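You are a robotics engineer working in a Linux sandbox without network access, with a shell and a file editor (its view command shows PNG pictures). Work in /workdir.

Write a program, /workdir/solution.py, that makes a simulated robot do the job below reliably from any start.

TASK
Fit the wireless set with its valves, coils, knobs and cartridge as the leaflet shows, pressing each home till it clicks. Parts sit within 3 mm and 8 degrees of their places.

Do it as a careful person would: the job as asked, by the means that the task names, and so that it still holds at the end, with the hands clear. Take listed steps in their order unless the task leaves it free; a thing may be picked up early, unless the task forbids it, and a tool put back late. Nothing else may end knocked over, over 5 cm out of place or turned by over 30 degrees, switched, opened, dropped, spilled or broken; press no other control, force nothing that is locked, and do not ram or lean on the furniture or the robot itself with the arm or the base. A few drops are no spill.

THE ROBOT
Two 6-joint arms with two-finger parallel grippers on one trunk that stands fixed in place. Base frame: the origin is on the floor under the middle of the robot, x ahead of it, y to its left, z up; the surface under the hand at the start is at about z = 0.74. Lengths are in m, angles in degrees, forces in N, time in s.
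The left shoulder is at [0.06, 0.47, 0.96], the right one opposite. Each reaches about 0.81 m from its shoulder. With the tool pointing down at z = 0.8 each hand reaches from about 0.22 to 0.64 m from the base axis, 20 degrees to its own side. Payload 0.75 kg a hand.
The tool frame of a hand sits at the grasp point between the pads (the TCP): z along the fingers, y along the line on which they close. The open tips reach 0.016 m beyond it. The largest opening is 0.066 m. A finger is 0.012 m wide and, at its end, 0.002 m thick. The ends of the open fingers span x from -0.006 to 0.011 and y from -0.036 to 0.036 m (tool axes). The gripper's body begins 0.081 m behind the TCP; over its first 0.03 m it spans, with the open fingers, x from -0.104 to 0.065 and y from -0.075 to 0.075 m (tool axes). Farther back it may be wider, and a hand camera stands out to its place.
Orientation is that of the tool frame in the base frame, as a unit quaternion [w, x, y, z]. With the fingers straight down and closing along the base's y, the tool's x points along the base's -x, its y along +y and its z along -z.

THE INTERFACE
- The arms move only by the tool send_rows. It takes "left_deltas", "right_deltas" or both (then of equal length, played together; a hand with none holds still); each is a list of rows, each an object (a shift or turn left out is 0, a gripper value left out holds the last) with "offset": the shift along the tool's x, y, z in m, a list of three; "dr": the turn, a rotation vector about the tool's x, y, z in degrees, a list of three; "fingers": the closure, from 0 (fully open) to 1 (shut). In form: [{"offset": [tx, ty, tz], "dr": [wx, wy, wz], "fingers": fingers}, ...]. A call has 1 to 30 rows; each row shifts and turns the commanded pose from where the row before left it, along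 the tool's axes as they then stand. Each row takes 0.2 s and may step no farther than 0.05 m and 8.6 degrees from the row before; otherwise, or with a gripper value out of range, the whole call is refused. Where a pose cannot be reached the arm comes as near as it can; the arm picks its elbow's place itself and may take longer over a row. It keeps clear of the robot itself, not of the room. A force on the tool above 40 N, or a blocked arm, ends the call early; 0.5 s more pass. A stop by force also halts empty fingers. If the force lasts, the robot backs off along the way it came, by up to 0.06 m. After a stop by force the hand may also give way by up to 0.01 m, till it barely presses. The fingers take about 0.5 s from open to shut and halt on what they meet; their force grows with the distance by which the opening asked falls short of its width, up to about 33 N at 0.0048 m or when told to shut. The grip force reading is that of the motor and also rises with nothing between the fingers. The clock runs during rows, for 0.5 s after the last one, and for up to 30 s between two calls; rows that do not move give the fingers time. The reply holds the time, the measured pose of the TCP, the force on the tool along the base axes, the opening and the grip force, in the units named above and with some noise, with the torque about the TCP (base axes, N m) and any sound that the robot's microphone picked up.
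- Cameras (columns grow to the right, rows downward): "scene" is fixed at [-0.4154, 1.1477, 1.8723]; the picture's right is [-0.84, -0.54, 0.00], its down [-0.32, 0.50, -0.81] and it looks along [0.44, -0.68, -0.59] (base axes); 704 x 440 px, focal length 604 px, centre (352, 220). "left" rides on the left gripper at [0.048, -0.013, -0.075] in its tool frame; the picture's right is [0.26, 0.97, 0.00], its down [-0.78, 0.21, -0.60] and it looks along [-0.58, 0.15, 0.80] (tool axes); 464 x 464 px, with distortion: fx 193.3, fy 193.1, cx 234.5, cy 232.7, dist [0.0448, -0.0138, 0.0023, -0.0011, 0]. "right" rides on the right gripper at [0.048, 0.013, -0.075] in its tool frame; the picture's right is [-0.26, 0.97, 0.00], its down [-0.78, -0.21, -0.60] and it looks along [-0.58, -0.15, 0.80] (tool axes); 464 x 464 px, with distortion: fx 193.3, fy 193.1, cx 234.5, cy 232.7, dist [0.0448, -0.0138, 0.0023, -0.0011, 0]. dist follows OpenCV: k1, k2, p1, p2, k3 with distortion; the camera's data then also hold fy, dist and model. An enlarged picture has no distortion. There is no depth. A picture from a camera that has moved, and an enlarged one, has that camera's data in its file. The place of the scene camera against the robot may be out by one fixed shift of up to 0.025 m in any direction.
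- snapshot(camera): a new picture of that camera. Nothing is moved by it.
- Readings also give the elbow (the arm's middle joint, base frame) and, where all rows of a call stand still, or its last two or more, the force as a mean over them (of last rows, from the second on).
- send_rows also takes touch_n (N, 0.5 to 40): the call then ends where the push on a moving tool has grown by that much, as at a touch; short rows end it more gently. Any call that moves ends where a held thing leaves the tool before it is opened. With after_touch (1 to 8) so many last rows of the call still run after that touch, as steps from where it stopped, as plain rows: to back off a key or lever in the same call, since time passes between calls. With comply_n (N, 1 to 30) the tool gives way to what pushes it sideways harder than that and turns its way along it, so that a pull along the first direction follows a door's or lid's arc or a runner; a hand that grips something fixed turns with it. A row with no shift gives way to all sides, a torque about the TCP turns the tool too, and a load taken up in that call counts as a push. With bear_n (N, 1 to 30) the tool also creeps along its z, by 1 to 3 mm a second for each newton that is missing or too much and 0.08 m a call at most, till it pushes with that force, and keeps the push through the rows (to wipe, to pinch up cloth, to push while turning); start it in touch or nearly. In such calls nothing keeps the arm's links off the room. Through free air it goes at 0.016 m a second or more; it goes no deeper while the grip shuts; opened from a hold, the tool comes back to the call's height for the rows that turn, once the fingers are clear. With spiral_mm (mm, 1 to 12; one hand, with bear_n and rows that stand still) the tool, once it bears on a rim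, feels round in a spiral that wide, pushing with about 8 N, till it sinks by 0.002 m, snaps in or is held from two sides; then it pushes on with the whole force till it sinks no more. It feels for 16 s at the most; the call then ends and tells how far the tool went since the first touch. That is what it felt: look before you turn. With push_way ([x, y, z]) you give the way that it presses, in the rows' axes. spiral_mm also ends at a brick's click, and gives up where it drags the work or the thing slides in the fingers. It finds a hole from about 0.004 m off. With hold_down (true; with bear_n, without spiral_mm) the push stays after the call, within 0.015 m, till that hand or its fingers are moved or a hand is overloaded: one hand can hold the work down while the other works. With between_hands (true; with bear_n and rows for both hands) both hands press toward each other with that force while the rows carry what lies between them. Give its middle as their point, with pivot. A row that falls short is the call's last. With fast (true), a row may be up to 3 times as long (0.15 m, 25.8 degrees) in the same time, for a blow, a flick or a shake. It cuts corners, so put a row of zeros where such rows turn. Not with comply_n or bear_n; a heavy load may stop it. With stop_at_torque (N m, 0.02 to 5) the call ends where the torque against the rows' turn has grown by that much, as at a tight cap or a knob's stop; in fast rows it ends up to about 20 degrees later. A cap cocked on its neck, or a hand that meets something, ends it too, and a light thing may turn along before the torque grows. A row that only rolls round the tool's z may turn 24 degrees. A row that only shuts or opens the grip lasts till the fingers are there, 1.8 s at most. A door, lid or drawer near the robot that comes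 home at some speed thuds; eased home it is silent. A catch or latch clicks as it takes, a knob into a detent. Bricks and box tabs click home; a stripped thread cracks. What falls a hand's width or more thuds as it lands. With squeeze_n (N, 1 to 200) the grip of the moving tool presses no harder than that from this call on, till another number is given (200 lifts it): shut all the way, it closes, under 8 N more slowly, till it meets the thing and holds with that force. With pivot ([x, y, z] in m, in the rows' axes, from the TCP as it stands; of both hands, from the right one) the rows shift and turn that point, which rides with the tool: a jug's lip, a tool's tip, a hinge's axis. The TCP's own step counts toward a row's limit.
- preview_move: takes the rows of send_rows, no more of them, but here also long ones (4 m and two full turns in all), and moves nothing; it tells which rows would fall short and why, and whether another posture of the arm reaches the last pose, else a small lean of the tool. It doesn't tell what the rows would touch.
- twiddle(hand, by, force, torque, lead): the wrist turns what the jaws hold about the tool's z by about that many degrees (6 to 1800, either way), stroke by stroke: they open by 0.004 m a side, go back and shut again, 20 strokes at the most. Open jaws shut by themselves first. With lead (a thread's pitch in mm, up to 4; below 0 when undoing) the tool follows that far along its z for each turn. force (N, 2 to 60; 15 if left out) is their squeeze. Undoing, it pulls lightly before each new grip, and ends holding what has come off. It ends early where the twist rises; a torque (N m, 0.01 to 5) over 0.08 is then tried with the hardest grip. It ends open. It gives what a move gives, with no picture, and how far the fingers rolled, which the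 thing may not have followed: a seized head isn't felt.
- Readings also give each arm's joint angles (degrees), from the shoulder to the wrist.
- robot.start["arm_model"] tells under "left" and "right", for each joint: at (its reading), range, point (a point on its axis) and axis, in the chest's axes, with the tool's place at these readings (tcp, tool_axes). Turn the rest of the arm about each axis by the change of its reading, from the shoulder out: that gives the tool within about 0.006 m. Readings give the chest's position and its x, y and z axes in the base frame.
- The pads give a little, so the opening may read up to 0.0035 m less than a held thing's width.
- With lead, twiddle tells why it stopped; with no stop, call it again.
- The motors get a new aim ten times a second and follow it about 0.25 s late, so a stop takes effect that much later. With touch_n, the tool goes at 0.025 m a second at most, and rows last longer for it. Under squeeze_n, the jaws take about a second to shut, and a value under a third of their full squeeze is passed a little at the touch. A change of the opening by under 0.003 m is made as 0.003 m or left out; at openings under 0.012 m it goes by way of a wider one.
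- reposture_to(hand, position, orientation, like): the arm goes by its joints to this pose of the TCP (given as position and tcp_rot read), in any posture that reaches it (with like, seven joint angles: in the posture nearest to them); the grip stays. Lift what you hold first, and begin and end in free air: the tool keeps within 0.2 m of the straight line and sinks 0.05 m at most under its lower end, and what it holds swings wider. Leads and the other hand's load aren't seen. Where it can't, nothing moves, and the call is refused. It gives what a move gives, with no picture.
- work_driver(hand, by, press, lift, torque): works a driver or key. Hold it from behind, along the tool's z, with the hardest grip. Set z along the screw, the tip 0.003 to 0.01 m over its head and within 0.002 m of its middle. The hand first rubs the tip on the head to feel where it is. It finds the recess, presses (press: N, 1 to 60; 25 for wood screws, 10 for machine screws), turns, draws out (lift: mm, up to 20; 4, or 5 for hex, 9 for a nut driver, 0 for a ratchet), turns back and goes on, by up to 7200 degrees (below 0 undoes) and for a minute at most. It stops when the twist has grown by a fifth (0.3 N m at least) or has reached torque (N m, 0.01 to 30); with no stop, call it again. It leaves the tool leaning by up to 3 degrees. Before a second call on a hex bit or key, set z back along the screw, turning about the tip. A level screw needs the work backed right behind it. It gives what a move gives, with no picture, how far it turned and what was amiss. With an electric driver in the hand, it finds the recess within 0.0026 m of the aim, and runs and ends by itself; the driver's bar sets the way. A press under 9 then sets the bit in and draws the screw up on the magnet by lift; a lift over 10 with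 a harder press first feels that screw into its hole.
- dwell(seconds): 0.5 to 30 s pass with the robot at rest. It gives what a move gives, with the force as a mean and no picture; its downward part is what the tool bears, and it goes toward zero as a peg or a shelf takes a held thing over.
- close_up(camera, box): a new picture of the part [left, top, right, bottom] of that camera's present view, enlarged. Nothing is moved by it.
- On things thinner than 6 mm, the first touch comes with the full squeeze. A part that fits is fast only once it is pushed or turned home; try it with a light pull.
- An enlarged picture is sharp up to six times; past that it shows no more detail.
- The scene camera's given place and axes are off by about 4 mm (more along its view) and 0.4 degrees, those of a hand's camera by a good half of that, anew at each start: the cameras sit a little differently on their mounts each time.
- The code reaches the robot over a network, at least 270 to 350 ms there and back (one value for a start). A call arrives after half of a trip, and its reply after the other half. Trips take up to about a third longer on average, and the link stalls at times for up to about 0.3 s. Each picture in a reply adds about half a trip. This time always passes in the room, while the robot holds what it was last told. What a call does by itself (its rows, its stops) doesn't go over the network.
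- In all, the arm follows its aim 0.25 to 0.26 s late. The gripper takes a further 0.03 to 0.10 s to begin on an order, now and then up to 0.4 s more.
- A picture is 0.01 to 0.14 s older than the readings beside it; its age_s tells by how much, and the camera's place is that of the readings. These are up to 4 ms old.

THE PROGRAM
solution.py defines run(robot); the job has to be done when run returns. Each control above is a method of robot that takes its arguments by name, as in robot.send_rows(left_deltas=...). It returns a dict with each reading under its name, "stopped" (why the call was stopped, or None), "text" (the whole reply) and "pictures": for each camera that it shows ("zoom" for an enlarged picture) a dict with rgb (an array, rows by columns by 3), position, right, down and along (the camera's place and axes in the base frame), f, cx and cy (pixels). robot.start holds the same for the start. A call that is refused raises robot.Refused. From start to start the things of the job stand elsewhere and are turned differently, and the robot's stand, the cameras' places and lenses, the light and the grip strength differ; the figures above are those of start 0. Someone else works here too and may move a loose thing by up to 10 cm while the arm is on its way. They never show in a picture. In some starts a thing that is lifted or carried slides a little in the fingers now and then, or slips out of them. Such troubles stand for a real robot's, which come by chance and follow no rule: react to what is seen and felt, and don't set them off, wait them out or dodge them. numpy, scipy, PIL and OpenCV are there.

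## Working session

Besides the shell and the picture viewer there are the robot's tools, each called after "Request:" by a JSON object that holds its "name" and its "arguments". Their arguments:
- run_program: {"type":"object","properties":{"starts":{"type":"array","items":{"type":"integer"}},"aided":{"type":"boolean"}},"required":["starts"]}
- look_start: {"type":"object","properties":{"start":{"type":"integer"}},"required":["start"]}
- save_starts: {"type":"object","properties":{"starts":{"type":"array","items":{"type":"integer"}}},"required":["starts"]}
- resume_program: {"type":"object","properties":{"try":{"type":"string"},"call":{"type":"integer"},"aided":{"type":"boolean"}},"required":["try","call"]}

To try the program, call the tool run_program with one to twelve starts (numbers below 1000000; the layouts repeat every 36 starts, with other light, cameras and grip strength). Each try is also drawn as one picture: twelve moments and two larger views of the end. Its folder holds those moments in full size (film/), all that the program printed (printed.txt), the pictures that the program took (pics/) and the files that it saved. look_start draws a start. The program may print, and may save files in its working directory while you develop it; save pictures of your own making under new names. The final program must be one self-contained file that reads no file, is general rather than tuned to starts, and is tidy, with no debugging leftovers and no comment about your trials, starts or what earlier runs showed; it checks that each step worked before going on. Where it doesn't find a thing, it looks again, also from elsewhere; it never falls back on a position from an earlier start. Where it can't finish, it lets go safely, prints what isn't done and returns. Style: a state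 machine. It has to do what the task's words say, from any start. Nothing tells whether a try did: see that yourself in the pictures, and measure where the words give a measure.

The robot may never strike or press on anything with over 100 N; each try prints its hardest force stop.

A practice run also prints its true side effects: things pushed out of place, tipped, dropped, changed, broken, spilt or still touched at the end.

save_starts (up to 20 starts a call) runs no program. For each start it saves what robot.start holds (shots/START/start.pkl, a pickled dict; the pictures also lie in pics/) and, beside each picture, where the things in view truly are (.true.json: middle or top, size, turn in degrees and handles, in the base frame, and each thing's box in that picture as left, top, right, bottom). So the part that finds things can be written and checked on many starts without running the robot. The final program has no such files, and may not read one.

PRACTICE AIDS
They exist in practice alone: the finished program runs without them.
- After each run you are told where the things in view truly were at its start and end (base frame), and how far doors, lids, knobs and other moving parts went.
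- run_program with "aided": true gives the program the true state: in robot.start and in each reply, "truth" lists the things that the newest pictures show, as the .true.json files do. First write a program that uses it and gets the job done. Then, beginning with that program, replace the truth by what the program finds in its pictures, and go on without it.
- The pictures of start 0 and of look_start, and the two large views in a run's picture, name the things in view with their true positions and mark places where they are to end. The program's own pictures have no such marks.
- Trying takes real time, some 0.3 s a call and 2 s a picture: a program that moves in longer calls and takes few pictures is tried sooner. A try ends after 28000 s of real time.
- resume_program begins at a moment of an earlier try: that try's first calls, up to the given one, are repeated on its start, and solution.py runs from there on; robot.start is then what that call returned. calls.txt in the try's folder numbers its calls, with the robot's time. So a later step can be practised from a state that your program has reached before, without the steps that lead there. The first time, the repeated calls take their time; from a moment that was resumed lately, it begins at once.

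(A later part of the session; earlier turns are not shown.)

View /workdir/v/m.png

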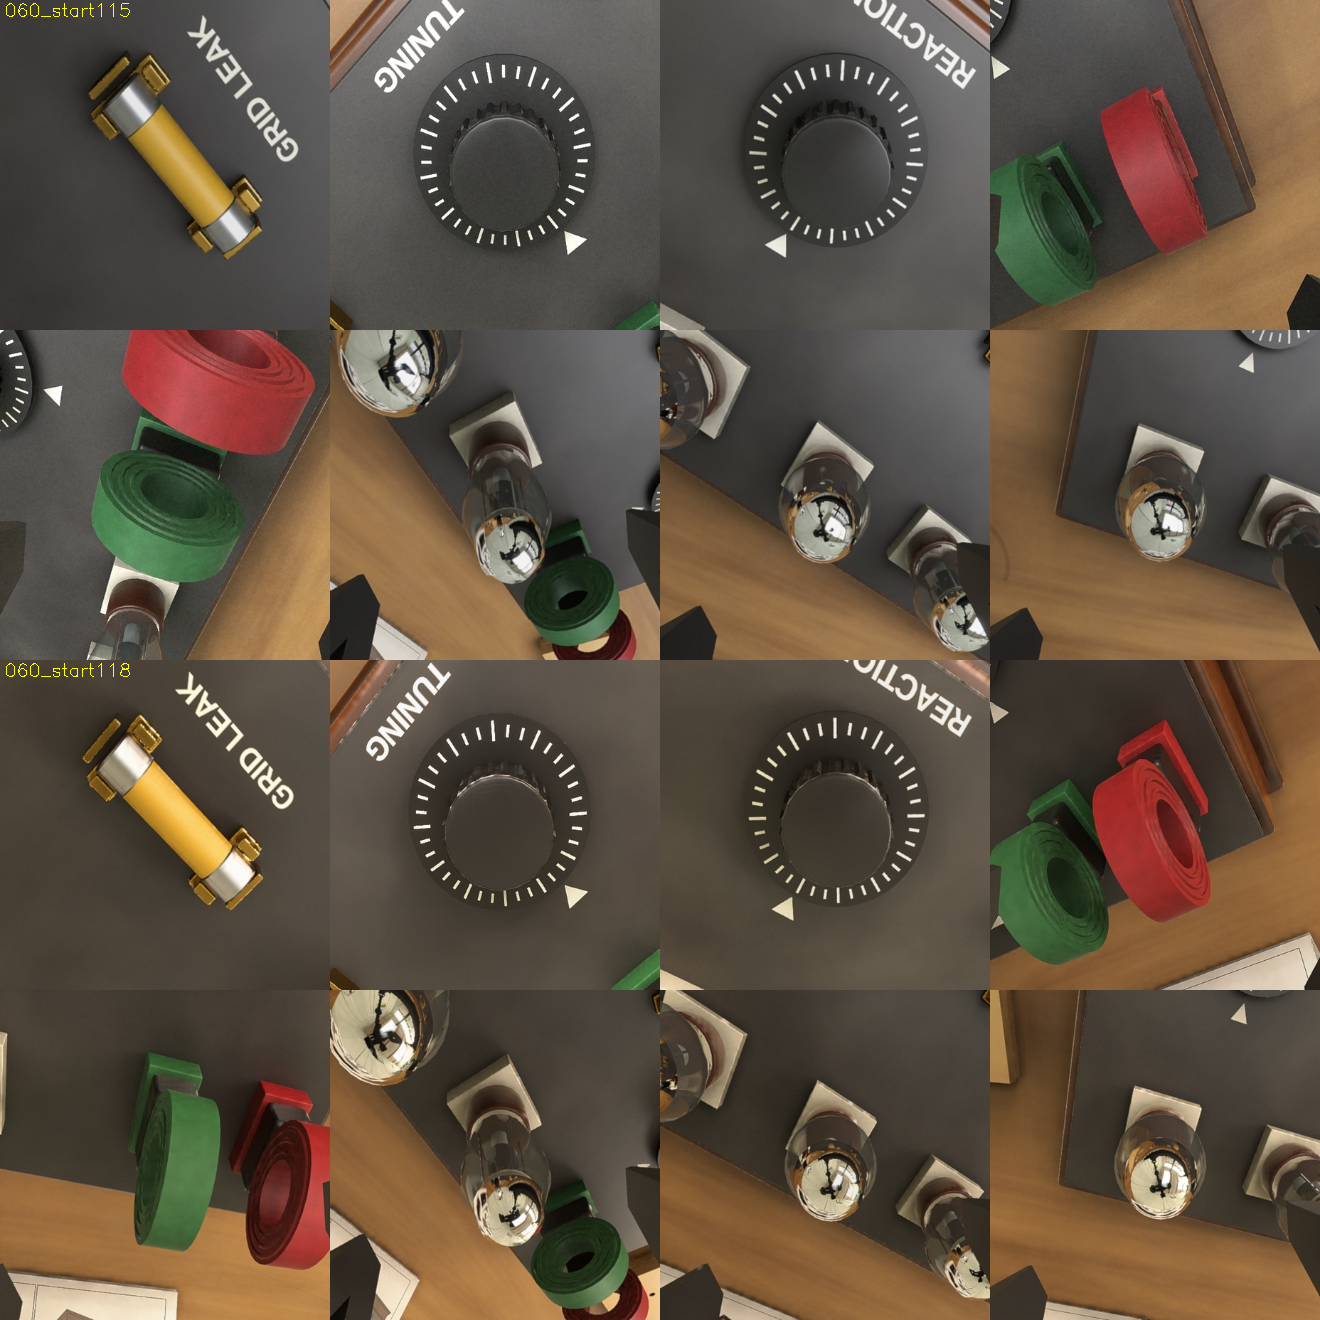

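```bash
cd /workdir && cat src/e_scene.py
```

```text
# ---------------------------------------------------------------- what is where

class Thing:
    """Its pose is kept against what it was seen from or is fixed to, so that it gains from later calibration."""

    def __init__(self, kind):
        self.kind, self.range, self.merit, self.seat = kind, np.inf, 0.0, None

    def fix(self, base, T):
        self.base, self.local = base, inverse(base()) @ T

    def sighted(self, view, fit):
        sight = fit.T[:3, 3] - view.T[:3, 3]
        onto_table = sight * (TABLE_Z - fit.T[2, 3]) / sight[2] * (self.kind in BLOCKS)
        self.fix(lambda: view.arm.camera(view.read, view.arm.errors), moved(fit.T, onto_table))
        self.range, self.merit = norm(self.middle - view.T[:3, 3]), merit(fit, self.kind.enough)

    @property
    def T(self):
        return self.base() @ self.local

    @property
    def middle(self):
        return apply(self.T, self.kind.middle)

    def is_double_of(self, other):
        """Whether this is just another reading of that thing."""
        offset = apply(inverse(other.T), self.middle) - other.kind.middle
        inside = np.abs(offset) < np.ptp(other.kind.shape.corners, axis=0) / 2
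        if self.kind in PARTS:
            return self.kind is other.kind and not self.seat and inside.all()
        return self.kind is other.kind or self.kind in BLOCKS and other.kind in BLOCKS and inside[:2].all()


class Seat:
    """A place in the set for one part. It is home once it has clicked, unless it is seen to stand proud."""

    def __init__(self, kind, local):
        self.kind, self.local, self.thing = kind, local, None
        self.clicked, self.proud, self.vacated, self.pushes = False, False, False, 0

    @property
    def home(self):
        return self.clicked and not self.proud


class Scene:
    """The set, the table's bounds (near, far, right, left) and the things found so far."""

    def __init__(self, arms):
        self.calibration, self.things = Calibration(arms), []
        self.seats = [Seat(kind, local) for kind in PARTS for local in kind.seats]
        self.bounds, self.bound_ranges = np.array([0.17, 0.83, -0.7, 0.5]), np.full(4, np.inf)
        self.doubted = False

    def place_of(self, seat):
        return self.calibration.T @ seat.local

    def next_seats(self):
        """The unfinished seats of the leaflet's first unfinished step."""
        steps = ([seat for seat in self.seats if seat.kind in step and not seat.home] for step in STEPS)
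        return next((seats for seats in steps if seats), [])

    def put(self, thing, seat, offset):
        """Note that a part stands in this seat."""
        thing.base, thing.local = lambda: self.calibration.T, seat.local @ offset
        thing.seat, seat.thing, seat.vacated = seat, thing, False

    def vacate(self, seat):
        """Note that the part in this seat counts as loose again."""
        seat.thing.seat, seat.thing, seat.vacated, seat.pushes = None, None, True, 0

    def lacks(self, kind):
        return sum(thing.kind is kind for thing in self.things) < kind.count

    def loose(self, kind):
        return [thing for thing in self.things if thing.kind is kind and thing.seat is None]

    def bodies(self, without=None):
        """The kinds and poses of all that is known, but for one thing or a list of them."""
        return ([(RADIO, self.calibration.T)] if self.calibration.places else []) + [
            (thing.kind, thing.T) for thing in self.things if thing not in np.ravel(without)]

    def room(self, without=None, filled=()):
        return Room(self.bodies(without) + [(seat.kind, self.place_of(seat)) for seat in filled], self.bounds)

    def others(self, view, without=None, radio=None):
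        """The shapes that may hide something in this view or lie behind it; radio is where the view shows the set."""
        amend = np.eye(4) if radio is None else radio @ inverse(self.calibration.T)
        return [(gripper_shape(view.width), view.T @ inverse(view.arm.mount))] + [
            (kind.shape, amend @ T) for kind, T in self.bodies(without) if kind is not without]

    def hidden(self, view, kinds):
        """The pixels taken up by the hand, the seated parts and all things of these kinds."""
        return view.covered(self.others(view)[:1] + [(kind.envelope, T) for kind, T in self.bodies() if kind in kinds]
                            + [(thing.kind.envelope, thing.T) for thing in self.things if thing.seat])

    def fit_set(self, views, guess, doubt):
        """The set's pose in views taken from one place, from a guess that is good to doubt (mm)."""
        others = self.others(views[0], RADIO)
        seen = Edges(views[0], RADIO.shape, guess, others).points
        frame = guess @ pose(p=seen.mean(0) if len(seen) else RADIO.middle)
        return match(views, RADIO, guess, doubt * np.array([1, 1, 0.7, 0.2, 0.2, 0.25]), others, frame)

    def calibrate(self, views, fit):
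        arm, T = views[0].arm, fit.T
        jump = norm(apply(T, RADIO.middle) - apply(self.calibration.T, RADIO.middle)) if self.calibration.places else 0
        fit = Fit(views, RADIO.shape, T, [0.03] * 3 + [0.1] * 3, self.others(views[0], RADIO), 1.5 * MM)
        self.calibration.add(views[0], fit, set_moved=self.calibration.count(arm) > 1 and jump > 30 * MM)
        for view in views:
            view.T = arm.camera(view.read, arm.errors)

    def sight_set(self, view):
        """Find the set in a whole view and calibrate on it; tells whether it showed."""
        hidden, fits = self.hidden(view, ()), []
        if self.calibration.places:
            if colour_score(view, RADIO, self.calibration.T, hidden)[1].mean() < 0.15:
                return False
            fits.append(self.fit_set([view], self.calibration.T, 10 if self.calibration.count(view.arm) else 22))
        if not fits or fits[0].support < 0.7:
            guesses = [fit.T for fit in fits] + candidates(view, RADIO, hidden, (0.2, 0.7, -0.4, 0.3))
            fits += [self.fit_set([view], guess, 12) for guess in guesses]
        fit, views = max(fits, key=merit, default=None), [view]
        if fit and fit.support > 0.5 and fit.count > 70:
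            views.append(view.arm.look(apply(fit.T, fit.edges[0].points.mean(0)), 0.3))
            fit = self.fit_set(views, fit.T, 4)
            if fit.support > 0.65:
                self.calibrate(views, fit)
                return True
        return False

    def sight_round(self, arm, point, size, last=None):
        """A whole and an enlarged view of a place on the set, and the set's pose in them.

        last is the pose as it was just seen from nearby; it stands where little of the set shows.
        """
        views = [arm.look(), arm.look(point, size)]
        if last is not None:
            spread, frame = np.repeat([1.5 * MM, 0.6 * DEG], 3), pose(p=point)
            fit = Fit(views, RADIO.shape, last, spread, self.others(views[0], RADIO, last), 2.5 * MM, frame)
            say('   set tracked', views[0].n, mm(inverse(frame) @ fit.T @ inverse(last) @ frame), '%.2f %d' % (fit.support, fit.count))
            if fit.support > 0.6:
                return views, fit.T
        guess = self.calibration.T if last is None else last
        fit = self.fit_set(views, guess, 7)
        if fit.support < 0.6:
            fit = max(fit, self.fit_set(views, self.calibration.T, 14), key=merit)
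        say('   set', views[0].n, mm(inverse(self.calibration.T) @ fit.T), '%.2f %d' % (fit.support, fit.count))
        near = norm(apply(fit.T @ inverse(guess), point) - point) < 35 * MM
        if near and fit.count > 30 and fit.support > np.interp(fit.count, (30, 50, 120), (0.8, 0.6, 0.45)):
            return views, fit.T
        due = len(Edges(views[0], RADIO.shape, guess, self.others(views[0], RADIO, guess)).points)
        if due > 100 and (last is None or not near or fit.support < 0.25):
            self.doubted = True
            raise Trouble("the set is not where it was")
        return views, guess

    def sight_edges(self, view):
        """Update those bounds of the table that this view shows from nearer than before."""
        lines = np.arange(0.05, 1.05, 5 * MM), np.arange(-0.85, 0.65, 5 * MM)
        grid, eye = box(*lines, (TABLE_Z,)).reshape(len(lines[0]), -1, 3), view.T[:3, 3]
        wood = view.read_off(np.where(self.hidden(view, KINDS), np.nan, view.likeness("wood pine brown")), grid)
        wood[norm(grid - eye) > 0.65] = np.nan
        for k, (axis, outward, least) in enumerate(((0, -1, -0.33), (0, 1, 0.78), (1, -1, 0.55), (1, 1, 0.4))):
            low, high = self.bounds[2:] if axis == 0 else self.bounds[:2]
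            strip = np.compress((lines[1 - axis] > low + 0.04) & (lines[1 - axis] < high - 0.04), wood, 1 - axis)
            seen = np.isfinite(strip).sum(1 - axis)
            share = np.where(seen > 15, np.nansum(strip, 1 - axis) / np.maximum(seen, 1), np.nan)
            step = np.nan_to_num(np.convolve(share, np.repeat([-1, 1], 4) * outward / 4, "same"))
            step *= (lines[axis] * outward > least) & (np.roll(share, -3 * outward) < 0.15)
            edge = lines[axis][step.argmax()] - 2.5 * MM
            distance = np.hypot(edge - eye[axis], eye[2] - TABLE_Z)
            if step.max() > 0.5 and distance < self.bound_ranges[k]:
                self.bounds[k], self.bound_ranges[k] = edge, distance

    def measure(self, arm, kind, guess, thing=None):
        """An enlarged view of a thing that lies about here, and its best fit; a part may be propped up at one end."""
        view, tilt = arm.look(apply(guess, kind.middle), 1.5 * kind.size + 0.02), 8 if kind is VALVE else 2
        ignored = [other for other in self.things if other is thing or kind in BLOCKS and other.kind in BLOCKS]
        others = self.others(view, ignored)
        fit = match([view], kind, guess, (9, 9, 5, tilt, tilt, 10), others)
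        if kind in PARTS and 0.15 < merit(fit) < 0.5:
            propped = match([view], kind, fit.T, (9, 9, 10, 20, 20, 10), others)
            fit = propped if merit(propped) > 0.6 else fit
        return view, fit

    def confirm(self, arm, thing):
        """Measure a part anew; tells whether it is still there."""
        view, fit = self.measure(arm, thing.kind, thing.T, thing)
        if merit(fit) < 0.6:
            others = self.others(view, thing)
            askew = match([view], thing.kind, thing.T, (9, 9, 10, 20, 20, 10), others)
            fit = match_anew(view, thing.kind, max(fit, askew, key=merit), others)
            say('  loosely %.2f' % merit(fit))
        if merit(fit) > 0.48:
            thing.sighted(view, fit)
        return merit(fit) > 0.48

    def observe(self, arm, wanted=()):
        """Look from where the arm is: refit what is in sight, add what is new and forget what is gone."""
        view = arm.look()
        self.sight_set(view)
        if not self.calibration.count(arm):
            return
        fitted = [kind for kind in PARTS if all(seat.home for seat in self.seats if seat.kind is kind)]
        self.things = [thing for thing in self.things if thing.seat or thing.kind not in fitted]
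        for kind in [kind for kind in KINDS[1:] if kind not in fitted]:
            larger = [RADIO] if kind is LEAFLET else [RADIO, LEAFLET] + BLOCKS[:2] * (kind is BLOCKS[2])
            seen = [self.follow_up(view, kind, guess)
                    for guess in candidates(view, kind, self.hidden(view, larger), self.bounds)]
            for thing in self.loose(kind):
                if thing not in seen and self.is_gone(view, thing):
                    self.things.remove(thing)
        for kind in wanted:
            self.find_seated(view, kind)
            self.find_strays(view, kind)
        ranked, self.things = sorted(self.things, key=lambda thing: -thing.merit), []
        for thing in ranked:
            if not any(thing.is_double_of(better) for better in self.things):
                self.things.append(thing)
        self.sight_edges(view)

    def follow_up(self, view, kind, guess):
        """The thing at a pose that the view suggests, if there is one; it is measured where that may tell more."""
        middle, eye = apply(guess, kind.middle), view.T[:3, 3]
        thing = next((t for t in self.loose(kind) if norm(t.middle - middle) < 0.35 * kind.size), None)
        if thing:
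            farthest = max(0.8 * thing.range, 0.4 * (thing.merit < 0.7))
            least = thing.merit * (0.8 if kind in PARTS or norm(middle - eye) < 0.8 * thing.range else 1)
        else:
            farthest, least = min(0.55, 2.5 * (eye[2] - TABLE_Z)), 0.45
        if norm(middle - eye) < farthest:
            zoom, fit = self.measure(view.arm, kind, guess, thing)
            if merit(fit, kind.enough) > least:
                if not thing:
                    thing = Thing(kind)
                    self.things.append(thing)
                thing.sighted(zoom, fit)
        return thing

    def is_gone(self, view, thing):
        """Whether the thing fails to show where this view has a clear sight of its place."""
        names, points = thing.kind.probes[0]
        if norm(thing.middle - view.T[:3, 3]) > 0.3:
            return False
        layer = np.where(view.covered(self.others(view, thing)), 1, view.likeness(names))
        faded = np.nan_to_num(view.read_off(layer, apply(thing.T, points)), nan=1).mean() < 0.2
        return faded and (thing.kind in PARTS or merit(self.measure(view.arm, thing.kind, thing.T, thing)[1]) < 0.5)

    def find_seated(self, view, kind):
        """Look whether a missing part still stands in the seat where it was left."""
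        for seat in self.seats:
            place = self.place_of(seat)
            if seat.kind is kind and seat.vacated and self.lacks(kind) and norm(place[:3, 3] - view.T[:3, 3]) < 0.3:
                zoom = view.arm.look(apply(place, kind.middle), 1.5 * kind.size + 0.02)
                guess = moved(place, kind.travel / 2 * UP)
                fit = match([zoom], kind, guess, (4, 4, 6, 4, 4, 4), self.others(zoom), place)
                say('  seated?', zoom.n, kind.name, mm(inverse(place) @ fit.T), 'merit %.2f' % merit(fit))
                if merit(fit) > 0.6:
                    self.things.append(Thing(kind))
                    self.things[-1].sighted(zoom, fit)
                    self.put(self.things[-1], seat, inverse(place) @ fit.T)

    def find_strays(self, view, kind):
        """Look for a missing part that lies askew or on top of something."""
        room, eye = self.room(), view.T[:3, 3]
        known, points = self.others(view), []
        for ray in odd_spots(view, kind, known, self.hidden(view, [LEAFLET])):
            line = eye + np.arange(0.08, 0.5, 2 * MM)[:, None] * ray
            gaps = np.minimum(room.gaps(line), line[:, 2] - TABLE_Z)
            near = (gaps < kind.tell_height) & (np.minimum.accumulate(gaps) > 0)
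            if ray[2] < -0.3:
                points += [point for point in line[1:][near[1:] & ~near[:-1]] if self.on_table(point[None], 0)]
        for point in points[:5]:
            if self.lacks(kind):
                zoom = view.arm.look(point, 1.2 * kind.size + 2 * norm(kind.tell - kind.middle) + 0.02)
                fit = match_any_way(zoom, kind, unit(point - eye), point[2] - kind.tell_height, self.others(zoom))
                say('  stray', zoom.n, kind.name, point / MM, fit and apply(fit.T, kind.middle) / MM, fit and 'tilt %.0f merit %.2f' % (np.arccos(fit.T[2, 2]) / DEG, merit(fit)))
                fit and overlay('stray', zoom, [(kind.shape, fit.T, self.others(zoom))])
                if fit and merit(fit) > 0.52:
                    self.things.append(Thing(kind))
                    self.things[-1].sighted(zoom, fit)

    def on_table(self, points, margin):
        return np.all((points[:, :2] > self.bounds[::2] + margin) & (points[:, :2] < self.bounds[1::2] - margin))

    def free_spots(self, room, kind):
        """Resting poses for a part, well clear of everything."""
        x0, x1, y0, y1 = self.bounds + np.array([1, -1, 1, -1]) * (kind.size / 2 + 15 * MM)
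        points = box(np.arange(x0, min(x1, 0.62), 0.02), np.arange(y0, y1, 0.02), (TABLE_Z + 0.01,))
        gaps, spots = room.gaps(points) - kind.size / 2, []
        while len(points) and gaps.max() > 12 * MM and len(spots) < 50:
            spots.append(points[np.argmax(np.minimum(gaps, 0.05) - 0.1 * np.abs(points[:, 1]))] * (1, 1, 0))
            apart = norm(points[:, :2] - spots[-1][:2]) > 0.03 + 0.1 * abs(spots[-1][1])
            points, gaps = points[apart], gaps[apart]
        rests = kind.resting(combined(all_round(12 if len(kind.headings) > 1 else 6), kind.lying))
        return moved(rests, np.reshape(spots, (-1, 1, 3))).reshape(-1, 4, 4)
```

```bash
cd /workdir && cat src/f_plan.py
```

```text
# ---------------------------------------------------------------- planning

# Balls that cover the hand: x, y, z and radius in mm, and the side with whose finger the ball moves.
FINGER_BALLS = [(a * x, b * y, z, r, b) for a in (-1, 1) for b in (-1, 1)
                for x, y, z, r in [(4, 1, 14, 2), (5, 2, 9, 3), (6, 3, 3, 4), (8, 6, -10, 6),
                                   (13, 8, -25, 8), (18, 13, -45, 12), (18, 15, -65, 14)]]
BODY_BALLS = ([(x, y, -93, 13, 0) for x in (-10, 10) for y in (-64, -35, 0, 35, 64)]
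              + [(x, y, z, 14, 0) for x, z in ((-64, -122), (-92, -118), (-98, -130), (-72, -138)) for y in (-13, 13)]
              + [(54, y, -83, 16, 0) for y in (-10, 10)]
              + [(-6, 0, -125, 32, 0), (0, 0, -160, 38, 0), (0, 0, -200, 38, 0)])
HAND_BALLS = np.array(FINGER_BALLS + BODY_BALLS, float) * (MM, MM, MM, MM, 0.5)
STAND = [slab((-800, 185), (-1000, 1000), (500, 847))] + [drum(90, (500, 1020), (60, y)) for y in (-470, 470)]
PARKED = np.array([0, -20, 95, 0, 100, 0]) * DEG
FINGERTIPS = np.array([0, 0, 16 * MM])
HOVER = 55 * MM
TRANSFER_COST, DRAG_COST = 2.0, 2.5


class Room:
    """The things and walls that the arm has to keep clear of."""

    def __init__(self, bodies, bounds):
        self.bounds = bounds
        self.solids = [(inverse(T @ where), half, radius) for kind, T in bodies for where, half, radius in kind.bulk]
        self.solids += [(inverse(where), half, radius) for where, half, radius in STAND]

    def gaps(self, points):
        """Distances from points to the nearest thing or wall, up to 0.1 m."""
        flat = points.reshape(-1, 3)
        gap = np.minimum(np.minimum(self.bounds[1] - flat[:, 0], flat[:, 1] - self.bounds[2]), 0.1)
        for back, half, radius in self.solids:
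            over = np.abs(apply(back, flat)) - half
            near = np.flatnonzero(np.maximum(np.maximum(over[:, 0], over[:, 1]), over[:, 2]) < 0.1 + radius)
            over = over[near]
            side = norm(np.maximum(over[:, :2], 0)) + np.minimum(over[:, :2].max(1), 0) - radius
            over = np.stack([side, over[:, 2]], 1)
            gap[near] = np.minimum(gap[near], norm(np.maximum(over, 0)) + np.minimum(over.max(1), 0))
        return gap.reshape(points.shape[:-1])

    def clearance(self, arm, q, width, load=np.zeros((0, 4))):
        """The least gap round the arm at each set of joint angles; the fingertips may come near what is below."""
        T, elbow, wrist, _ = links(arm.shoulder, q)
        balls = np.vstack([HAND_BALLS[:, :4], load])
        points = np.concatenate([apply(T, balls[:, :3]), np.linspace(wrist, elbow, 5, axis=1)[:, 1:]], 1)
        points[:, :len(HAND_BALLS)] += HAND_BALLS[:, 4:] * (T[:, :3, 1] * np.reshape(width, (-1, 1)))[:, None]
        radii = np.r_[balls[:, 3], 0.035, 0.035, 0.04, 0.05]
        points[..., 2] += 5 * MM * (radii < 5 * MM)
        return (np.minimum(self.gaps(points), points[..., 2] - TABLE_Z + 1 * MM) - radii).min(1)

    def cost(self, arm, grips, width, way, lengths):
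        """What speaks against reaching each of these tool poses along its way; infinite where it cannot be done."""
        q = solve(arm.shoulder, moved(grips[..., None, :, :], way[..., None, :] * np.array(lengths)[:, None]))
        margin = joint_margin(q - arm.errors[:6]).min(-1)
        usable = ((margin > 0) & (grips[..., 2, 2] < -0.15)
                  & (np.nan_to_num(np.abs(np.diff(q, axis=-2))).max((-1, -2)) < 40 * DEG))
        widths = np.repeat(np.broadcast_to(np.minimum(width, OPEN), usable.shape)[usable], len(lengths))
        lots = zip(batches(q[usable].reshape(-1, 6), 1500), batches(widths, 1500))
        gap = np.concatenate([self.clearance(arm, *lot) for lot in lots]).reshape(-1, len(lengths)).min(1)
        cost = np.full(usable.shape, np.inf)
        cost[usable] = (np.where(gap > -6 * MM, np.clip(1 - gap / (9 * MM), 0, None) ** 2 * 4, np.inf)
                        + np.clip(1 - margin[usable] / (15 * DEG), 0, None) ** 2)
        for T in arm.mishaps:
            cost += (norm(grips[..., :3, 3] - T[:3, 3]) < 0.08) & (likeness_of_turns(grips, T) > np.cos(18 * DEG))
        return cost

    def route(self, arm, goal, width, load=np.zeros((0, 4))):
        """Joint angles by which the arm gets to the goal, lifted on the way as far as is needed."""
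        lifts = np.array([(0, a, b, 0, 0, 0) for a, b in ((0, 0), (-8, 5), (-16, 10), (-28, 20), (-45, 35))]) * DEG
        paths = np.array([(arm.q, arm.q + a, goal + b, goal) for a in lifts for b in lifts])
        paths[:, 1:3, 1:3] = np.clip(paths[:, 1:3, 1:3], (-55 * DEG, 0), (np.pi, Q_HIGH[2]))
        q = np.concatenate([np.linspace(paths[:, k], paths[:, k + 1], count, axis=1)
                            for k, count in enumerate((5, 24, 5))], 1)
        gap = self.clearance(arm, q.reshape(-1, 6), width, load).reshape(q.shape[:2])
        steps = np.abs(np.diff(q, axis=1)).max(-1)
        risk = np.sum(np.clip(1 - gap[:, 1:] / (45 * MM), 0, None) ** 3 * (steps + 0.01), 1)
        return paths[np.argmin(100 * risk + steps.sum(1))][1:]


def way_up(grips):
    """The way that leads up from a grip without either finger crossing what is between them."""
    return unit(UP - grips[..., 2, 1:2] * grips[..., :3, 1])


def pick_costs(room, arm, kind, T):
    """For each grip, the cost of taking a part at this pose so, and the opening to come with."""
    grips, widths = T @ kind.grips, kind.widths
    way = way_up(grips)
    roomy, tight = (room.cost(arm, grips, widths + 2 * slack, way, (0, 12 * MM, 30 * MM, HOVER))
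                    for slack in (9 * MM, 4 * MM))
    cost = np.minimum(roomy, tight + 1) + 3 * grips[..., 2, 1] ** 2
    for side in (-1, 1):
        tips = apply(kind.grips, FINGERTIPS) + side * (widths[:, None] / 2 + 4 * MM) * kind.grips[..., :3, 1]
        above = tips + HOVER * way @ T[:3, :3]
        cost[kind.shape.first_hit(above.reshape(-1, 3), tips.reshape(-1, 3))[0].reshape(cost.shape) < 1] = np.inf
    return cost, np.minimum(widths + 2 * np.where(roomy <= tight + 1, 9 * MM, 4 * MM), OPEN)


def spot_costs(room, arm, grips, width):
    """The cost of taking or leaving a part with these tool poses."""
    return room.cost(arm, grips, width + 20 * MM, way_up(grips), (0, HOVER)) + 3 * grips[..., 2, 1] ** 2


def steepening(ways, angles):
    """Turns that tip these directions towards straight down, by these angles at most."""
    angles = np.clip(angles, 0, np.arccos(np.clip(-ways[..., 2], -1, 1)))
    vectors = unit(np.cross(ways, -UP)) * angles[..., None]
    return Rotation.from_rotvec(vectors.reshape(-1, 3)).as_matrix().reshape(angles.shape + (3, 3))


def touching(R, point):
    """Tool poses with these turns and the fingertips at this point."""
    return pose(R, point - R @ FINGERTIPS)


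def drag_path(arm, T, way):
    """Tool poses that draw the fingertips along this way; the tool stands up as it comes nearer."""
    tips = apply(T, FINGERTIPS)[..., None, :] + np.linspace(0, way, 5)
    reach = norm((tips - arm.shoulder)[..., :2])
    return touching(steepening(T[..., None, :3, 2], (reach[..., :1] - reach) * 130 * DEG) @ T[..., None, :3, :3], tips)


def releases(room, arm, kind, spots, grip, width):
    """Tool poses that leave a part on these spots, aslant where the tool would lean too far, and their costs.

    A valve has to be left flat enough to drop onto its side.
    """
    way = (spots @ grip)[:, :3, 2]
    slant = np.clip(np.arccos(np.clip(-way[:, 2], -1, 1)) - 55 * DEG, 0, None)
    goals = moved(kind.resting(steepening(way, slant) @ spots[:, :3, :3]), apply(spots, kind.middle) * (1, 1, 0)) @ grip
    tight = np.clip(1 - room.gaps(apply(spots, kind.balls[:, :3])).min(1) / 0.05, 0, None)
    steep = np.where((kind is VALVE) & (slant > 45 * DEG), np.inf, slant / (30 * DEG))
    return goals, spot_costs(room, arm, goals, width) + steep ** 2 + 3 * tight ** 2


def seat_costs(room, arm, grips, width, place):
    """The cost of pressing with these tool poses: the shoulder needs room to push, the camera a clear sight."""
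    cost = room.cost(arm, grips, width + 12 * MM, UP, (0, 20 * MM, HOVER))
    usable = np.isfinite(cost)
    shoulder = solve(arm.shoulder, grips[usable])[:, 1] - arm.errors[1]
    eyes = (grips[usable] @ arm.mount)[:, None, None, :3, 3] + box((0,), (0,), (0.015, 0.05))[:, None]
    lines = np.linspace(eyes, place[:3, 3] + box((-0.012, 0.012), (-0.012, 0.012), (0.005,)), 12)[1:-1]
    blocked = (room.gaps(lines) < 0).any(0).mean((1, 2))
    cost[usable] += np.clip((shoulder - 59 * DEG) / (4 * DEG), 0, None) ** 2 + 4 * blocked
    return cost


class Move:
    """One part to be taken by one arm, either to its seat or to a spot from which it can be taken better."""

    def __init__(self, cost, thing, arm, index, opening, seat, spot=None):
        self.cost, self.thing, self.arm, self.opening, self.seat, self.spot = cost, thing, arm, opening, seat, spot
        self.grip, self.width = thing.kind.grips[index], thing.kind.widths[index[1]]
        self.tries, self.setbacks, self.rethought = 0, 0, 0
        self.bias, self.drift = np.zeros(3), np.zeros(3)
        self.radio, self.entered = None, False


class Drag:
    """A part to be drawn along the table by the fingertips, from the tool pose goal and by the shift way."""

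    def __init__(self, cost, thing, arm, goal, way):
        self.cost, self.thing, self.arm, self.way = cost, thing, arm, way
        self.touch = moved(goal, -thing.middle)


class Planner:
    """Chooses the next move of a step so that all its parts can still be fitted."""

    def __init__(self, scene, arms, things, seats):
        self.scene, self.arms, self.things, self.seats = scene, arms, things, seats
        self.picks, self.seatings = {thing: self.picking(thing, scene.room(without=thing)) for thing in things}, {}
        self.late_picks = {thing: self.picking(thing, scene.room(without=things, filled=seats))
                           for thing in things if len(things) > 1}

    def picking(self, thing, room):
        """For each arm, the costs and openings of all grips."""
        return np.array([pick_costs(room, arm, thing.kind, thing.T) for arm in self.arms])

    def seating(self, seat, filled=frozenset()):
        """For each arm and grip, the cost at this seat once the filled ones are taken."""
        if (seat, filled) not in self.seatings:
            room = self.scene.room(without=self.things, filled=filled)
            kind, place = seat.kind, self.scene.place_of(seat)
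            costs, fit = np.full((len(self.arms), 1, len(kind.costs)), np.inf), np.isfinite(kind.costs)
            costs[:, 0, fit] = [seat_costs(room, arm, place @ kind.grips[:, fit], kind.widths[fit], place).min(0)
                                for arm in self.arms]
            self.seatings[seat, filled] = costs + kind.costs
        return self.seatings[seat, filled]

    def sequence(self, things, filled=frozenset()):
        """The least cost of fitting these things, and the first thing and seat of that order."""
        options = [(0.0 if not things or len(filled) == len(self.seats) else 1e4, None, None)]
        for thing in things:
            for seat in self.seats:
                if seat.kind is thing.kind and seat not in filled:
                    pick = (self.late_picks if filled else self.picks)[thing][:, 0]
                    cost = (self.seating(seat, filled) + np.minimum(pick, pick.min() + TRANSFER_COST)).min()
                    rest = self.sequence([t for t in things if t is not thing], filled | {seat})[0]
                    options.append((min(cost, 30) * (1 - 0.02 * len(things)) + rest, thing, seat))
        return min(options, key=lambda option: option[0])

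    def next_move(self, begun=None):
        """The best move; grips like that of a move already begun are preferred."""
        _, thing, seat = self.sequence(self.things)
        pick, opening = self.picks[thing][:, 0], self.picks[thing][:, 1]
        if begun:
            turn = likeness_of_turns(thing.T @ thing.kind.grips, begun.arm.tool)
            change = np.array([np.where(arm is begun.arm, np.minimum(1 - turn, 0.1) * 8, 1) for arm in self.arms])
            pick += change * (1 + 3 * begun.rethought)
        total = pick + self.seating(seat)
        best = np.unravel_index(total.argmin(), total.shape)
        moves = [Move(total[best], thing, self.arms[best[0]], best[1:], opening[best], seat)]
        if total[best] > pick.min() + self.seating(seat).min() + TRANSFER_COST:
            moves += self.transfers(thing, seat)
        if pick.min() > DRAG_COST and not begun:
            moves += self.drags(thing, TRANSFER_COST + self.seating(seat).min())
        move = min(moves, key=lambda move: move.cost)
        move.rethought = begun.rethought + 1 if begun else 0
        return move

    def onward(self, room, kind, spots, seat):
        """The cost of getting a part from each of these spots to its seat, if need be by way of one more spot."""
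        onward = np.full(len(spots), np.inf)
        for arm, costs in zip(self.arms, self.seating(seat)[:, 0]):
            for g in np.r_[np.argsort(costs)[:5], some(np.flatnonzero(np.isinf(kind.costs)), 12)]:
                grips = spots[:, None] @ kind.grips[:, g]
                top = grips[np.arange(len(spots)), np.argmin(grips[..., 2, 2] + np.abs(grips[..., 2, 1]), 1)]
                askew = pose(turns(2, (-8, 8))[:, None] @ top[:, :3, :3], top[:, :3, 3])
                rest = min(costs[g], costs.min() + TRANSFER_COST + 1)
                onward = np.minimum(onward, rest + spot_costs(room, arm, askew, kind.widths[g]).max(0))
        return onward

    def transfers(self, thing, seat):
        """Moves that lay the thing down where it can be taken better."""
        kind, room = thing.kind, self.scene.room(without=thing)
        spots = self.scene.free_spots(room, kind)
        onward, moves = self.onward(room, kind, spots, seat), []
        spots, onward = spots[onward < 20], onward[onward < 20]
        for arm, (pick, opening) in zip(self.arms, self.picks[thing]) if len(spots) else ():
            costs = pick.min(0)
            for g in np.union1d(np.argsort(costs)[:12], some(np.flatnonzero(costs < costs.min() + 1), 24)):
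                best = pick[:, g].argmin(), g
                if np.isfinite(costs[g]):
                    grip = kind.grips[best]
                    turned = spots @ kind.symmetry[np.argmin((spots[0] @ kind.symmetry @ grip)[:, 2, 2].round(2))]
                    total = (TRANSFER_COST + costs[g] + onward + 0.5 * norm(spots[:, :3, 3] - thing.T[:3, 3])
                             + releases(room, arm, kind, turned, grip, kind.widths[g])[1])
                    moves.append(Move(total.min(), thing, arm, best, opening[best], seat, turned[total.argmin()]))
        return moves

    @staticmethod
    def touches(room, arm, point):
        """The best tool poses with the fingertips at this point, or short of it if need be, and by how much."""
        nudges = combined(*(turns(axis, (-6, -2, 2, 6)) for axis in range(3)))
        every = combined(pointing((0, 15, 27, 35, 42, 47, 52)), all_round(24))
        for short in np.array([0, 4, 8, 12, 16]) * MM:
            tip = point + short * unit(arm.shoulder - point)
            coarse = every[np.argsort(room.cost(arm, touching(every, tip), 0, UP, (0, 20 * MM, HOVER)))[:30]]
            R = np.vstack([coarse, combined(coarse, nudges)])
            costs = room.cost(arm, touching(R, tip), 0, UP, (0, 20 * MM, HOVER))
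            if costs.min() < 3 + short / (2 * MM):
                break
        return touching(np.vstack([coarse, R[np.argsort(costs)[:20]]]), tip), short

    def drags(self, thing, onward):
        """Moves that draw the thing to where the fingers can get round it.

        What rolls is touched on its back slope and needs twice the stroke. An arm is loath to try where it has failed.
        """
        room, kind, moves = self.scene.room(without=thing), thing.kind, []
        outline = apply(thing.T, kind.shape.corners[::5])
        point, height, _, rolls = kind.handle
        tip, axis = apply(thing.T, point) + height * UP, unit(thing.T[:3, kind.axis] * (1, 1, 0))
        if outline[:, 2].max() > tip[2] + 12 * MM:
            return []
        starts = [self.touches(room, arm, tip) for arm in self.arms]
        lengths = np.array([0.024 if rolls else 0.035, 0.07, 0.11, 0.17])
        for way in (all_round(18)[:, None, 0] * lengths[:, None]).reshape(-1, 3):
            gaps = room.gaps(outline + np.linspace(0, way, 9)[:, None]).min(1)
            clear = gaps.min() >= min(gaps[0], 6 * MM) - 1 * MM and gaps[-1] >= 8 * MM
            if not clear or not self.scene.on_table(outline + way, 0.02):
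                continue
            after = min(pick_costs(room, arm, kind, moved(thing.T, way))[0].min() for arm in self.arms)
            rolling = (way - axis * (axis @ way)) * rolls
            behind = -0.72 * height * rolling / norm(way)
            behind[2] = np.sqrt(height ** 2 - behind @ behind) - height
            for arm, (goals, short) in zip(self.arms, starts):
                goals = moved(goals, behind)
                costs = room.cost(arm, drag_path(arm, goals, way + rolling), 0, UP, (0, 20 * MM)).max(1)
                effort = DRAG_COST + (short / (5 * MM)) ** 2 + 8 * norm(way) + 40 * norm(way - 0.6 * rolling) * rolls
                failures = sum(norm(place - thing.middle) < 15 * MM for place in arm.drags)
                total = effort + 2 * failures + costs.min() + after + onward
                moves.append(Drag(total, thing, arm, goals[costs.argmin()], way + rolling))
        return moves


def cheapest(arms, goals, costs_for):
    """The arm and the one of these tool poses that cost least."""
    costs = np.array([costs_for(arm) for arm in arms])
    which, index = np.unravel_index(costs.argmin(), costs.shape)
    return (arms[which], goals[index]) if np.isfinite(costs.min()) else (None, None)


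def pointing(leans):
    """Turns of the tool that lean by these angles, all round."""
    return combined(turns(2, range(0, 360, 15)), [leaning(lean) for lean in leans])


def lookout(scene, arms, point, variant):
    """An arm and tool pose from which the camera sees a point; the variants look from different sides."""
    R, room = pointing((0, 15, 30, 45)), scene.room()
    goals = np.concatenate([pose(R, point - distance * R[:, :, 2]) for distance in (0.15, 0.2, 0.26)])
    wish = unit(rot(2, 2.1 * variant)[0] * 0.5 * (variant > 0) - UP)
    costs = norm(goals[:, :3, 2] - wish) + norm(goals[:, :3, 3] - point)
    return cheapest(arms, goals, lambda arm: costs + room.cost(arm, goals, OPEN, UP, (-0.07, 0, 0.02))
                    + 0.1 * np.nan_to_num(norm(solve(arm.shoulder, goals) - PARKED)))


def push_pose(scene, arms, seat):
    """An arm and tool pose whose fingertips rest on top of the part in this seat."""
    R, place, kind = pointing((0, 10, 20, 30, 40, 50, 60)), scene.place_of(seat), seat.kind
    goals, room = place @ touching(R, kind.top), scene.room(without=seat.thing)
    askew = 1 + R[:, 2, 2] + (2 * R[:, 0, 1] ** 2 if kind is CARTRIDGE else 0)
    arm, goal = cheapest(arms, goals, lambda arm: seat_costs(room, arm, goals, 0, place) + 3 * askew)
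    if not arm:
        raise Trouble(f"no way to push the {kind.name}")
    return arm, goal


def lay_pose(scene, arm, thing, move):
    """The tool pose at which to let go of the held part."""
    room = scene.room(without=thing)
    spots = scene.free_spots(room, thing.kind) if move.spot is None else move.spot[None]
    spots = (spots[:, None] @ thing.kind.symmetry).reshape(-1, 4, 4)
    goals, costs = releases(room, arm, thing.kind, spots, inverse(thing.local), move.width)
    if not np.isfinite(costs).any():
        move.spot = None
        raise Trouble(f"no place to put the {thing.kind.name}")
    return goals[np.argmin(costs + norm(goals[:, :3, 3] - thing.middle))]
```

```bash
cd /workdir && sed -n 1,250p src/g_job.py
```

```text
# ---------------------------------------------------------------- the job

# Tool poses of the left arm for the first look round: x, y and z in m, lean and heading in degrees.
LOOKOUTS = [(0.32, 0.08, 1.04, 0, 0), (0.47, 0.12, 1.06, 20, -25), (0.48, 0.33, 1.04, 8, 0), (0.33, 0.33, 1.03, 0, 0)]
SEARCH_POINTS = box((0.3, 0.48, 0.66), (0, -0.2, 0.2, -0.4, 0.4, -0.58), (TABLE_Z,))
SET_SIGHTINGS, SEARCH_ROUNDS, MOST_SETBACKS, ENTRY_TRIES = 4, 3, 50, 12
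HELD_UP = 22  # N; more than the joints' friction shows, so a finger rests on something


class Job:
    """The state machine: each state is a method that returns the next one."""

    def __init__(self, robot):
        self.arms = [Arm(robot, "left"), Arm(robot, "right")]
        self.scene = Scene(self.arms)
        self.move = self.held = None
        self.unseen, self.postponed = list(self.lookouts(self.arms)), []
        self.angles = [(arm, variant) for arm in self.arms[::-1] for variant in (1, 2, 3, 0, 1.5, 2.5)]
        self.leads, self.inspected, self.searches, self.setbacks = [], set(), 0, 0

    def run(self):
        state = self.plan
        while state:
            try:
                say('STATE', state.__name__, 't=%.0f' % self.arm.time)
                state = state()
            except Trouble as trouble:
                say('TROUBLE', trouble)
                self.arm.mishaps.append(self.arm.tool)
                self.setbacks += 1
                if self.setbacks < MOST_SETBACKS:
                    state = self.recover
                else:
                    print(f"Giving up: {trouble}.")
                    state = self.finish if self.setbacks < MOST_SETBACKS + 3 else None
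        for seat in self.scene.seats:
            if not seat.home:
                print(f"Not done: a {seat.kind.name} is not pressed home.")

    # ---- states

    def survey(self):
        """Look over the table from the next lookout; one whose arm has not seen the set yet is kept for later."""
        arm, goal = self.unseen.pop(0)
        self.travel(arm, goal)
        self.scene.observe(arm)
        if not self.scene.calibration.count(arm):
            self.postponed.append((arm, goal))
        say('bounds', self.scene.bounds / MM, *['\n   %s %s %.2f' % (t.kind.name, t.middle / MM, t.merit) for t in self.scene.things if not self.unseen])
        return self.plan

    def calibrate(self):
        """Let a camera see the set from one more side, if it has not seen it often enough."""
        (arm, variant), calibration = self.angles.pop(0), self.scene.calibration
        if not self.angles:
            self.unseen = self.postponed.copy()
        panel = apply(calibration.T, PANEL_Z * MM * UP)
        if calibration.count(arm) < SET_SIGHTINGS and self.face(panel, variant, [arm]):
            self.scene.sight_set(arm.look())
        return self.plan

    def plan(self):
        """Choose the next move of the leaflet's first unfinished step."""
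        scene = self.scene
        for point in self.arms[0].pops + self.arms[1].pops:
            min(scene.seats, key=lambda seat: norm(scene.place_of(seat)[:2, 3] - point)).clicked = False
        self.arms[0].pops, self.arms[1].pops = [], []
        if self.setbacks >= MOST_SETBACKS:
            raise Trouble("too many setbacks")
        if self.unseen:
            return self.survey
        if not scene.calibration.places:
            return self.search
        if self.angles:
            return self.calibrate
        self.leads = [(kind, point) for kind, point in self.leads if scene.lacks(kind)]
        seats = scene.next_seats()
        if not seats:
            return self.inspect
        if any(seat.thing for seat in seats):
            return self.push_home
        things = [thing for kind in {seat.kind for seat in seats} for thing in scene.loose(kind)]
        if self.leads or not things:
            return self.search
        self.move = Planner(scene, self.arms, things, seats).next_move()
        say('MOVE', self.move.thing.kind.name, self.move.arm.side, '%.1f' % self.move.cost, self.move.thing.middle / MM, 'drag %s' % (self.move.way / MM) if isinstance(self.move, Drag) else 'transfer' if self.move.spot is not None else '')
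        if np.isinf(self.move.cost):
            self.lose(self.move.thing)
            raise Trouble(f"no way to fit the {self.move.thing.kind.name}")
        return self.drag if isinstance(self.move, Drag) else self.approach

    def search(self):
        """Look for what is missing: first where it was last, then all over the table, each round from another side."""
        lap, index = divmod(self.searches, len(SEARCH_POINTS))
        if lap >= SEARCH_ROUNDS:
            print("Giving up: a part cannot be found.")
            return self.finish
        self.searches += not self.leads
        point = self.leads.pop()[1] if self.leads else SEARCH_POINTS[index]
        if self.face(point, lap + len(self.leads)):
            self.scene.observe(self.arm, [kind for kind in PARTS if self.scene.lacks(kind)])
        return self.plan

    def approach(self):
        """Hover over the part, make sure that it is still there, and settle on the grip."""
        move, scene = self.move, self.scene
        grip = move.thing.T @ move.grip
        self.travel(move.arm, moved(grip, HOVER * way_up(grip)))
        self.arm.grip(move.opening)
        scene.observe(self.arm)
        if not (move.thing in scene.things and scene.confirm(self.arm, move.thing)):
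            self.lose(move.thing)
            return self.plan
        self.move = Planner(scene, self.arms, [move.thing], [move.seat]).next_move(move)
        if np.isinf(self.move.cost):
            raise Trouble(f"no way to take the {move.thing.kind.name}")
        step = to_step(inverse(grip) @ move.thing.T @ self.move.grip)
        near = self.move.arm is move.arm and norm(step[:3]) < 25 * MM and norm(step[3:]) < 25 * DEG
        say('   grip', self.move.arm.side, '%.1f' % self.move.cost, 'opening %.0f' % (self.move.opening / MM), 'tilt %.0f' % (np.arccos(-(move.thing.T @ self.move.grip)[2, 2]) / DEG), near)
        self.setbacks += 0 if near else 0.5
        return self.grasp if near or self.setbacks > MOST_SETBACKS else self.approach

    def drag(self):
        """Draw a part out of a tight or far place with the fingertips."""
        arm, move, thing, scene = self.move.arm, self.move, self.move.thing, self.scene
        self.travel(arm, moved(move.touch, thing.middle + HOVER * UP))
        arm.grip(OPEN / 2)
        before = thing.middle
        if not scene.confirm(arm, thing):
            self.lose(thing)
        if thing not in scene.things or norm(thing.middle - before) > 15 * MM:
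            return self.plan
        arm.grip(0)
        arm.drags.append(thing.middle)
        for height in (25, 12, 5, 0):
            arm.steer(FINGERTIPS, apply(move.touch, FINGERTIPS) + thing.middle + height * MM * UP, free=height > 4)
        say('   on handle', arm.miss / MM, arm.force)
        arm.draw(FINGERTIPS, drag_path(arm, arm.tool, move.way), thing.kind.handle[2])
        say('   drawn', arm.force)
        arm.rise(HOVER)
        thing.fix(lambda: np.eye(4), moved(thing.T, 0.7 * move.way))
        self.lose(thing)
        return self.plan

    def grasp(self):
        """Take the part, lift it and see how it sits in the fingers; a shallow grip only serves to move it."""
        arm, move, thing = self.arm, self.move, self.move.thing
        arm.grip(move.opening)
        grip = thing.T @ move.grip
        arm.straight(moved(grip, 24 * MM * way_up(grip)))
        before = thing.middle
        if not self.scene.confirm(arm, thing) or norm(thing.middle - before) > 12 * MM:
            raise Trouble(f"the {thing.kind.name} has moved")
        grip = thing.T @ move.grip
        for height in (15 * MM, 8 * MM, 3 * MM, 0):
            arm.steer(np.zeros(3), grip[:3, 3] + height * way_up(grip), free=height > 5 * MM)
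            if norm(arm.force) > HELD_UP:
                break
        say('at grip', mm(inverse(grip) @ arm.tool), arm.force)
        shallow = norm(arm.tool[:3, 3] - grip[:3, 3]) > 9 * MM
        arm.grip(0)
        say('width %.1f %.1f' % (arm.width / MM, move.width / MM))
        if abs(arm.width + 1 * MM - move.width) > 4.5 * MM:
            arm.grip(move.opening)
            raise Trouble(f"the fingers missed the {thing.kind.name}")
        thing.fix(lambda: arm.tool, thing.T)
        self.held, self.searches, arm.clicked = thing, 0, False
        arm.straight(moved(arm.tool, HOVER * way_up(grip)))
        self.check_hold()
        return self.carry if move.spot is None and not shallow else self.lay_down

    def carry(self):
        """Bring the part over its seat, turned in the way that suits the arm best."""
        thing, scene = self.held, self.scene
        self.move.radio = None
        place = scene.place_of(self.move.seat)
        goals = place @ thing.kind.symmetry @ inverse(thing.local)
        costs = seat_costs(scene.room(without=thing), self.arm, goals, self.move.width, place)
        say('   seat cost %.1f' % costs.min())
        slant = np.arccos(inverse(thing.local)[thing.kind.axis, 2])
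        if not np.isfinite(costs.min()) or not thing.kind.slants[0] < slant < thing.kind.slants[1]:
            return self.lay_down
        self.travel(self.arm, moved(goals[costs.argmin()], HOVER * UP))
        self.check_hold()
        return self.enter

    def enter(self):
        """Set the part onto the mouth of its seat; if it rests on the rim, lift it and aim anew."""
        arm, move, thing, kind = self.arm, self.move, self.held, self.held.kind
        move.tries += 1
        if move.tries > ENTRY_TRIES:
            arm.mishaps.append(arm.tool)
            return self.lay_down
        place = self.sight_seat()
        if move.tries == 1 or norm(to_step(inverse(place) @ thing.T)[3:]) > 2 * DEG:
            arm.straight(moved(place @ inverse(thing.local), (kind.travel + 16 * MM) * UP))
            place = self.sight_seat()
        slant = arm.slant()
        for heights in ((12, 8), (5, 2, -1)):
            tip = apply(thing.local, kind.tip)
            mouth = apply(place, kind.tip) + kind.travel * UP + move.bias - move.drift
            for height in heights:
                arm.steer(tip, mouth + height * MM * (UP + slant), free=height > 0)
                say('   h', height, arm.miss / MM, arm.force)
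            if height < 0:
                arm.press(tip, 4)
            place = self.sight_seat()
        off = apply(thing.T, kind.tip) - apply(place, kind.tip) - kind.travel * UP
        sight = apply(thing.T, kind.tip) - (arm.tool @ arm.mount)[:3, 3]
        on_rim, in_mouth = (sight * (off[2] + depth) / sight[2] for depth in (0, kind.mouth))
        say('   ENTRY', kind.name, move.tries, off / MM, 'aside', (off - on_rim)[:2] / MM, (off - in_mouth)[:2] / MM, 'bias', move.bias / MM)
        move.landing = (off, on_rim) if abs(off[2]) < 4 * MM else (move.bias, move.bias)
        sunk = off[2] - move.bias[2] < -1.5 * MM and norm(off[:2]) < 4 * MM
        if sunk or min(norm((off - error)[:2]) for error in (on_rim, in_mouth)) < kind.catch:
            return self.press
        return self.lift_off

    def lift_off(self):
        """Take the part off the rim; the height at which it seemed to rest there tells how its depth is misjudged."""
        move = self.move
        move.entered = False
        off, on_rim = move.landing
        move.drift += 0.35 * np.clip(off - move.bias, -2 * MM, 2 * MM) * (1, 1, 0)
        move.bias += 0.6 * (on_rim - move.bias)
        sunk = move.radio[2, 3] + move.seat.local[2, 3] + self.held.kind.travel - self.held.T[2, 3]
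        self.arm.ease_off(max(0, sunk) + 14 * MM)
        return self.enter

    def press(self):
        """Press the part on till it clicks, setting it upright whenever it has given way."""
        arm, move, thing, kind = self.arm, self.move, self.held, self.held.kind
        gripped, lowest, stalls = apply(thing.local, kind.middle), kind.travel + (move.landing[0] - move.bias)[2], 0
        aside = np.zeros(3)
        while stalls < 3:
            tip = apply(thing.local, kind.tip)
            keep = arm.bear_down(tip, 25 + 3 * (stalls > 0 and move.entered), 2 * MM, aside)
            place = self.sight_seat()
            height, lean = thing.T[2, 3] - place[2, 3] - move.bias[2], thing.T[:3, kind.axis] - place[:3, kind.axis]
            stalls, lowest = (stalls + 1) * (height > lowest - 0.8 * MM), min(lowest, height)
            lever = arm.tool[2, 3] - apply(arm.tool, tip)[2]
            move.entered = height < 0.69 * kind.travel or kind is CARTRIDGE
            say('   PRESSED height %.1f tilt %.1f slid %.1f' % (height / MM, norm(lean) / DEG, norm(apply(thing.local, kind.middle) - gripped) / MM), arm.clicked)
            if arm.clicked:
                break
            if stalls and not move.entered or lever < 0.03 and norm(lean) > 6 * DEG:
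                return self.lift_off
            if norm(apply(thing.local, kind.middle) - gripped) > 4 * MM and move.entered:
```

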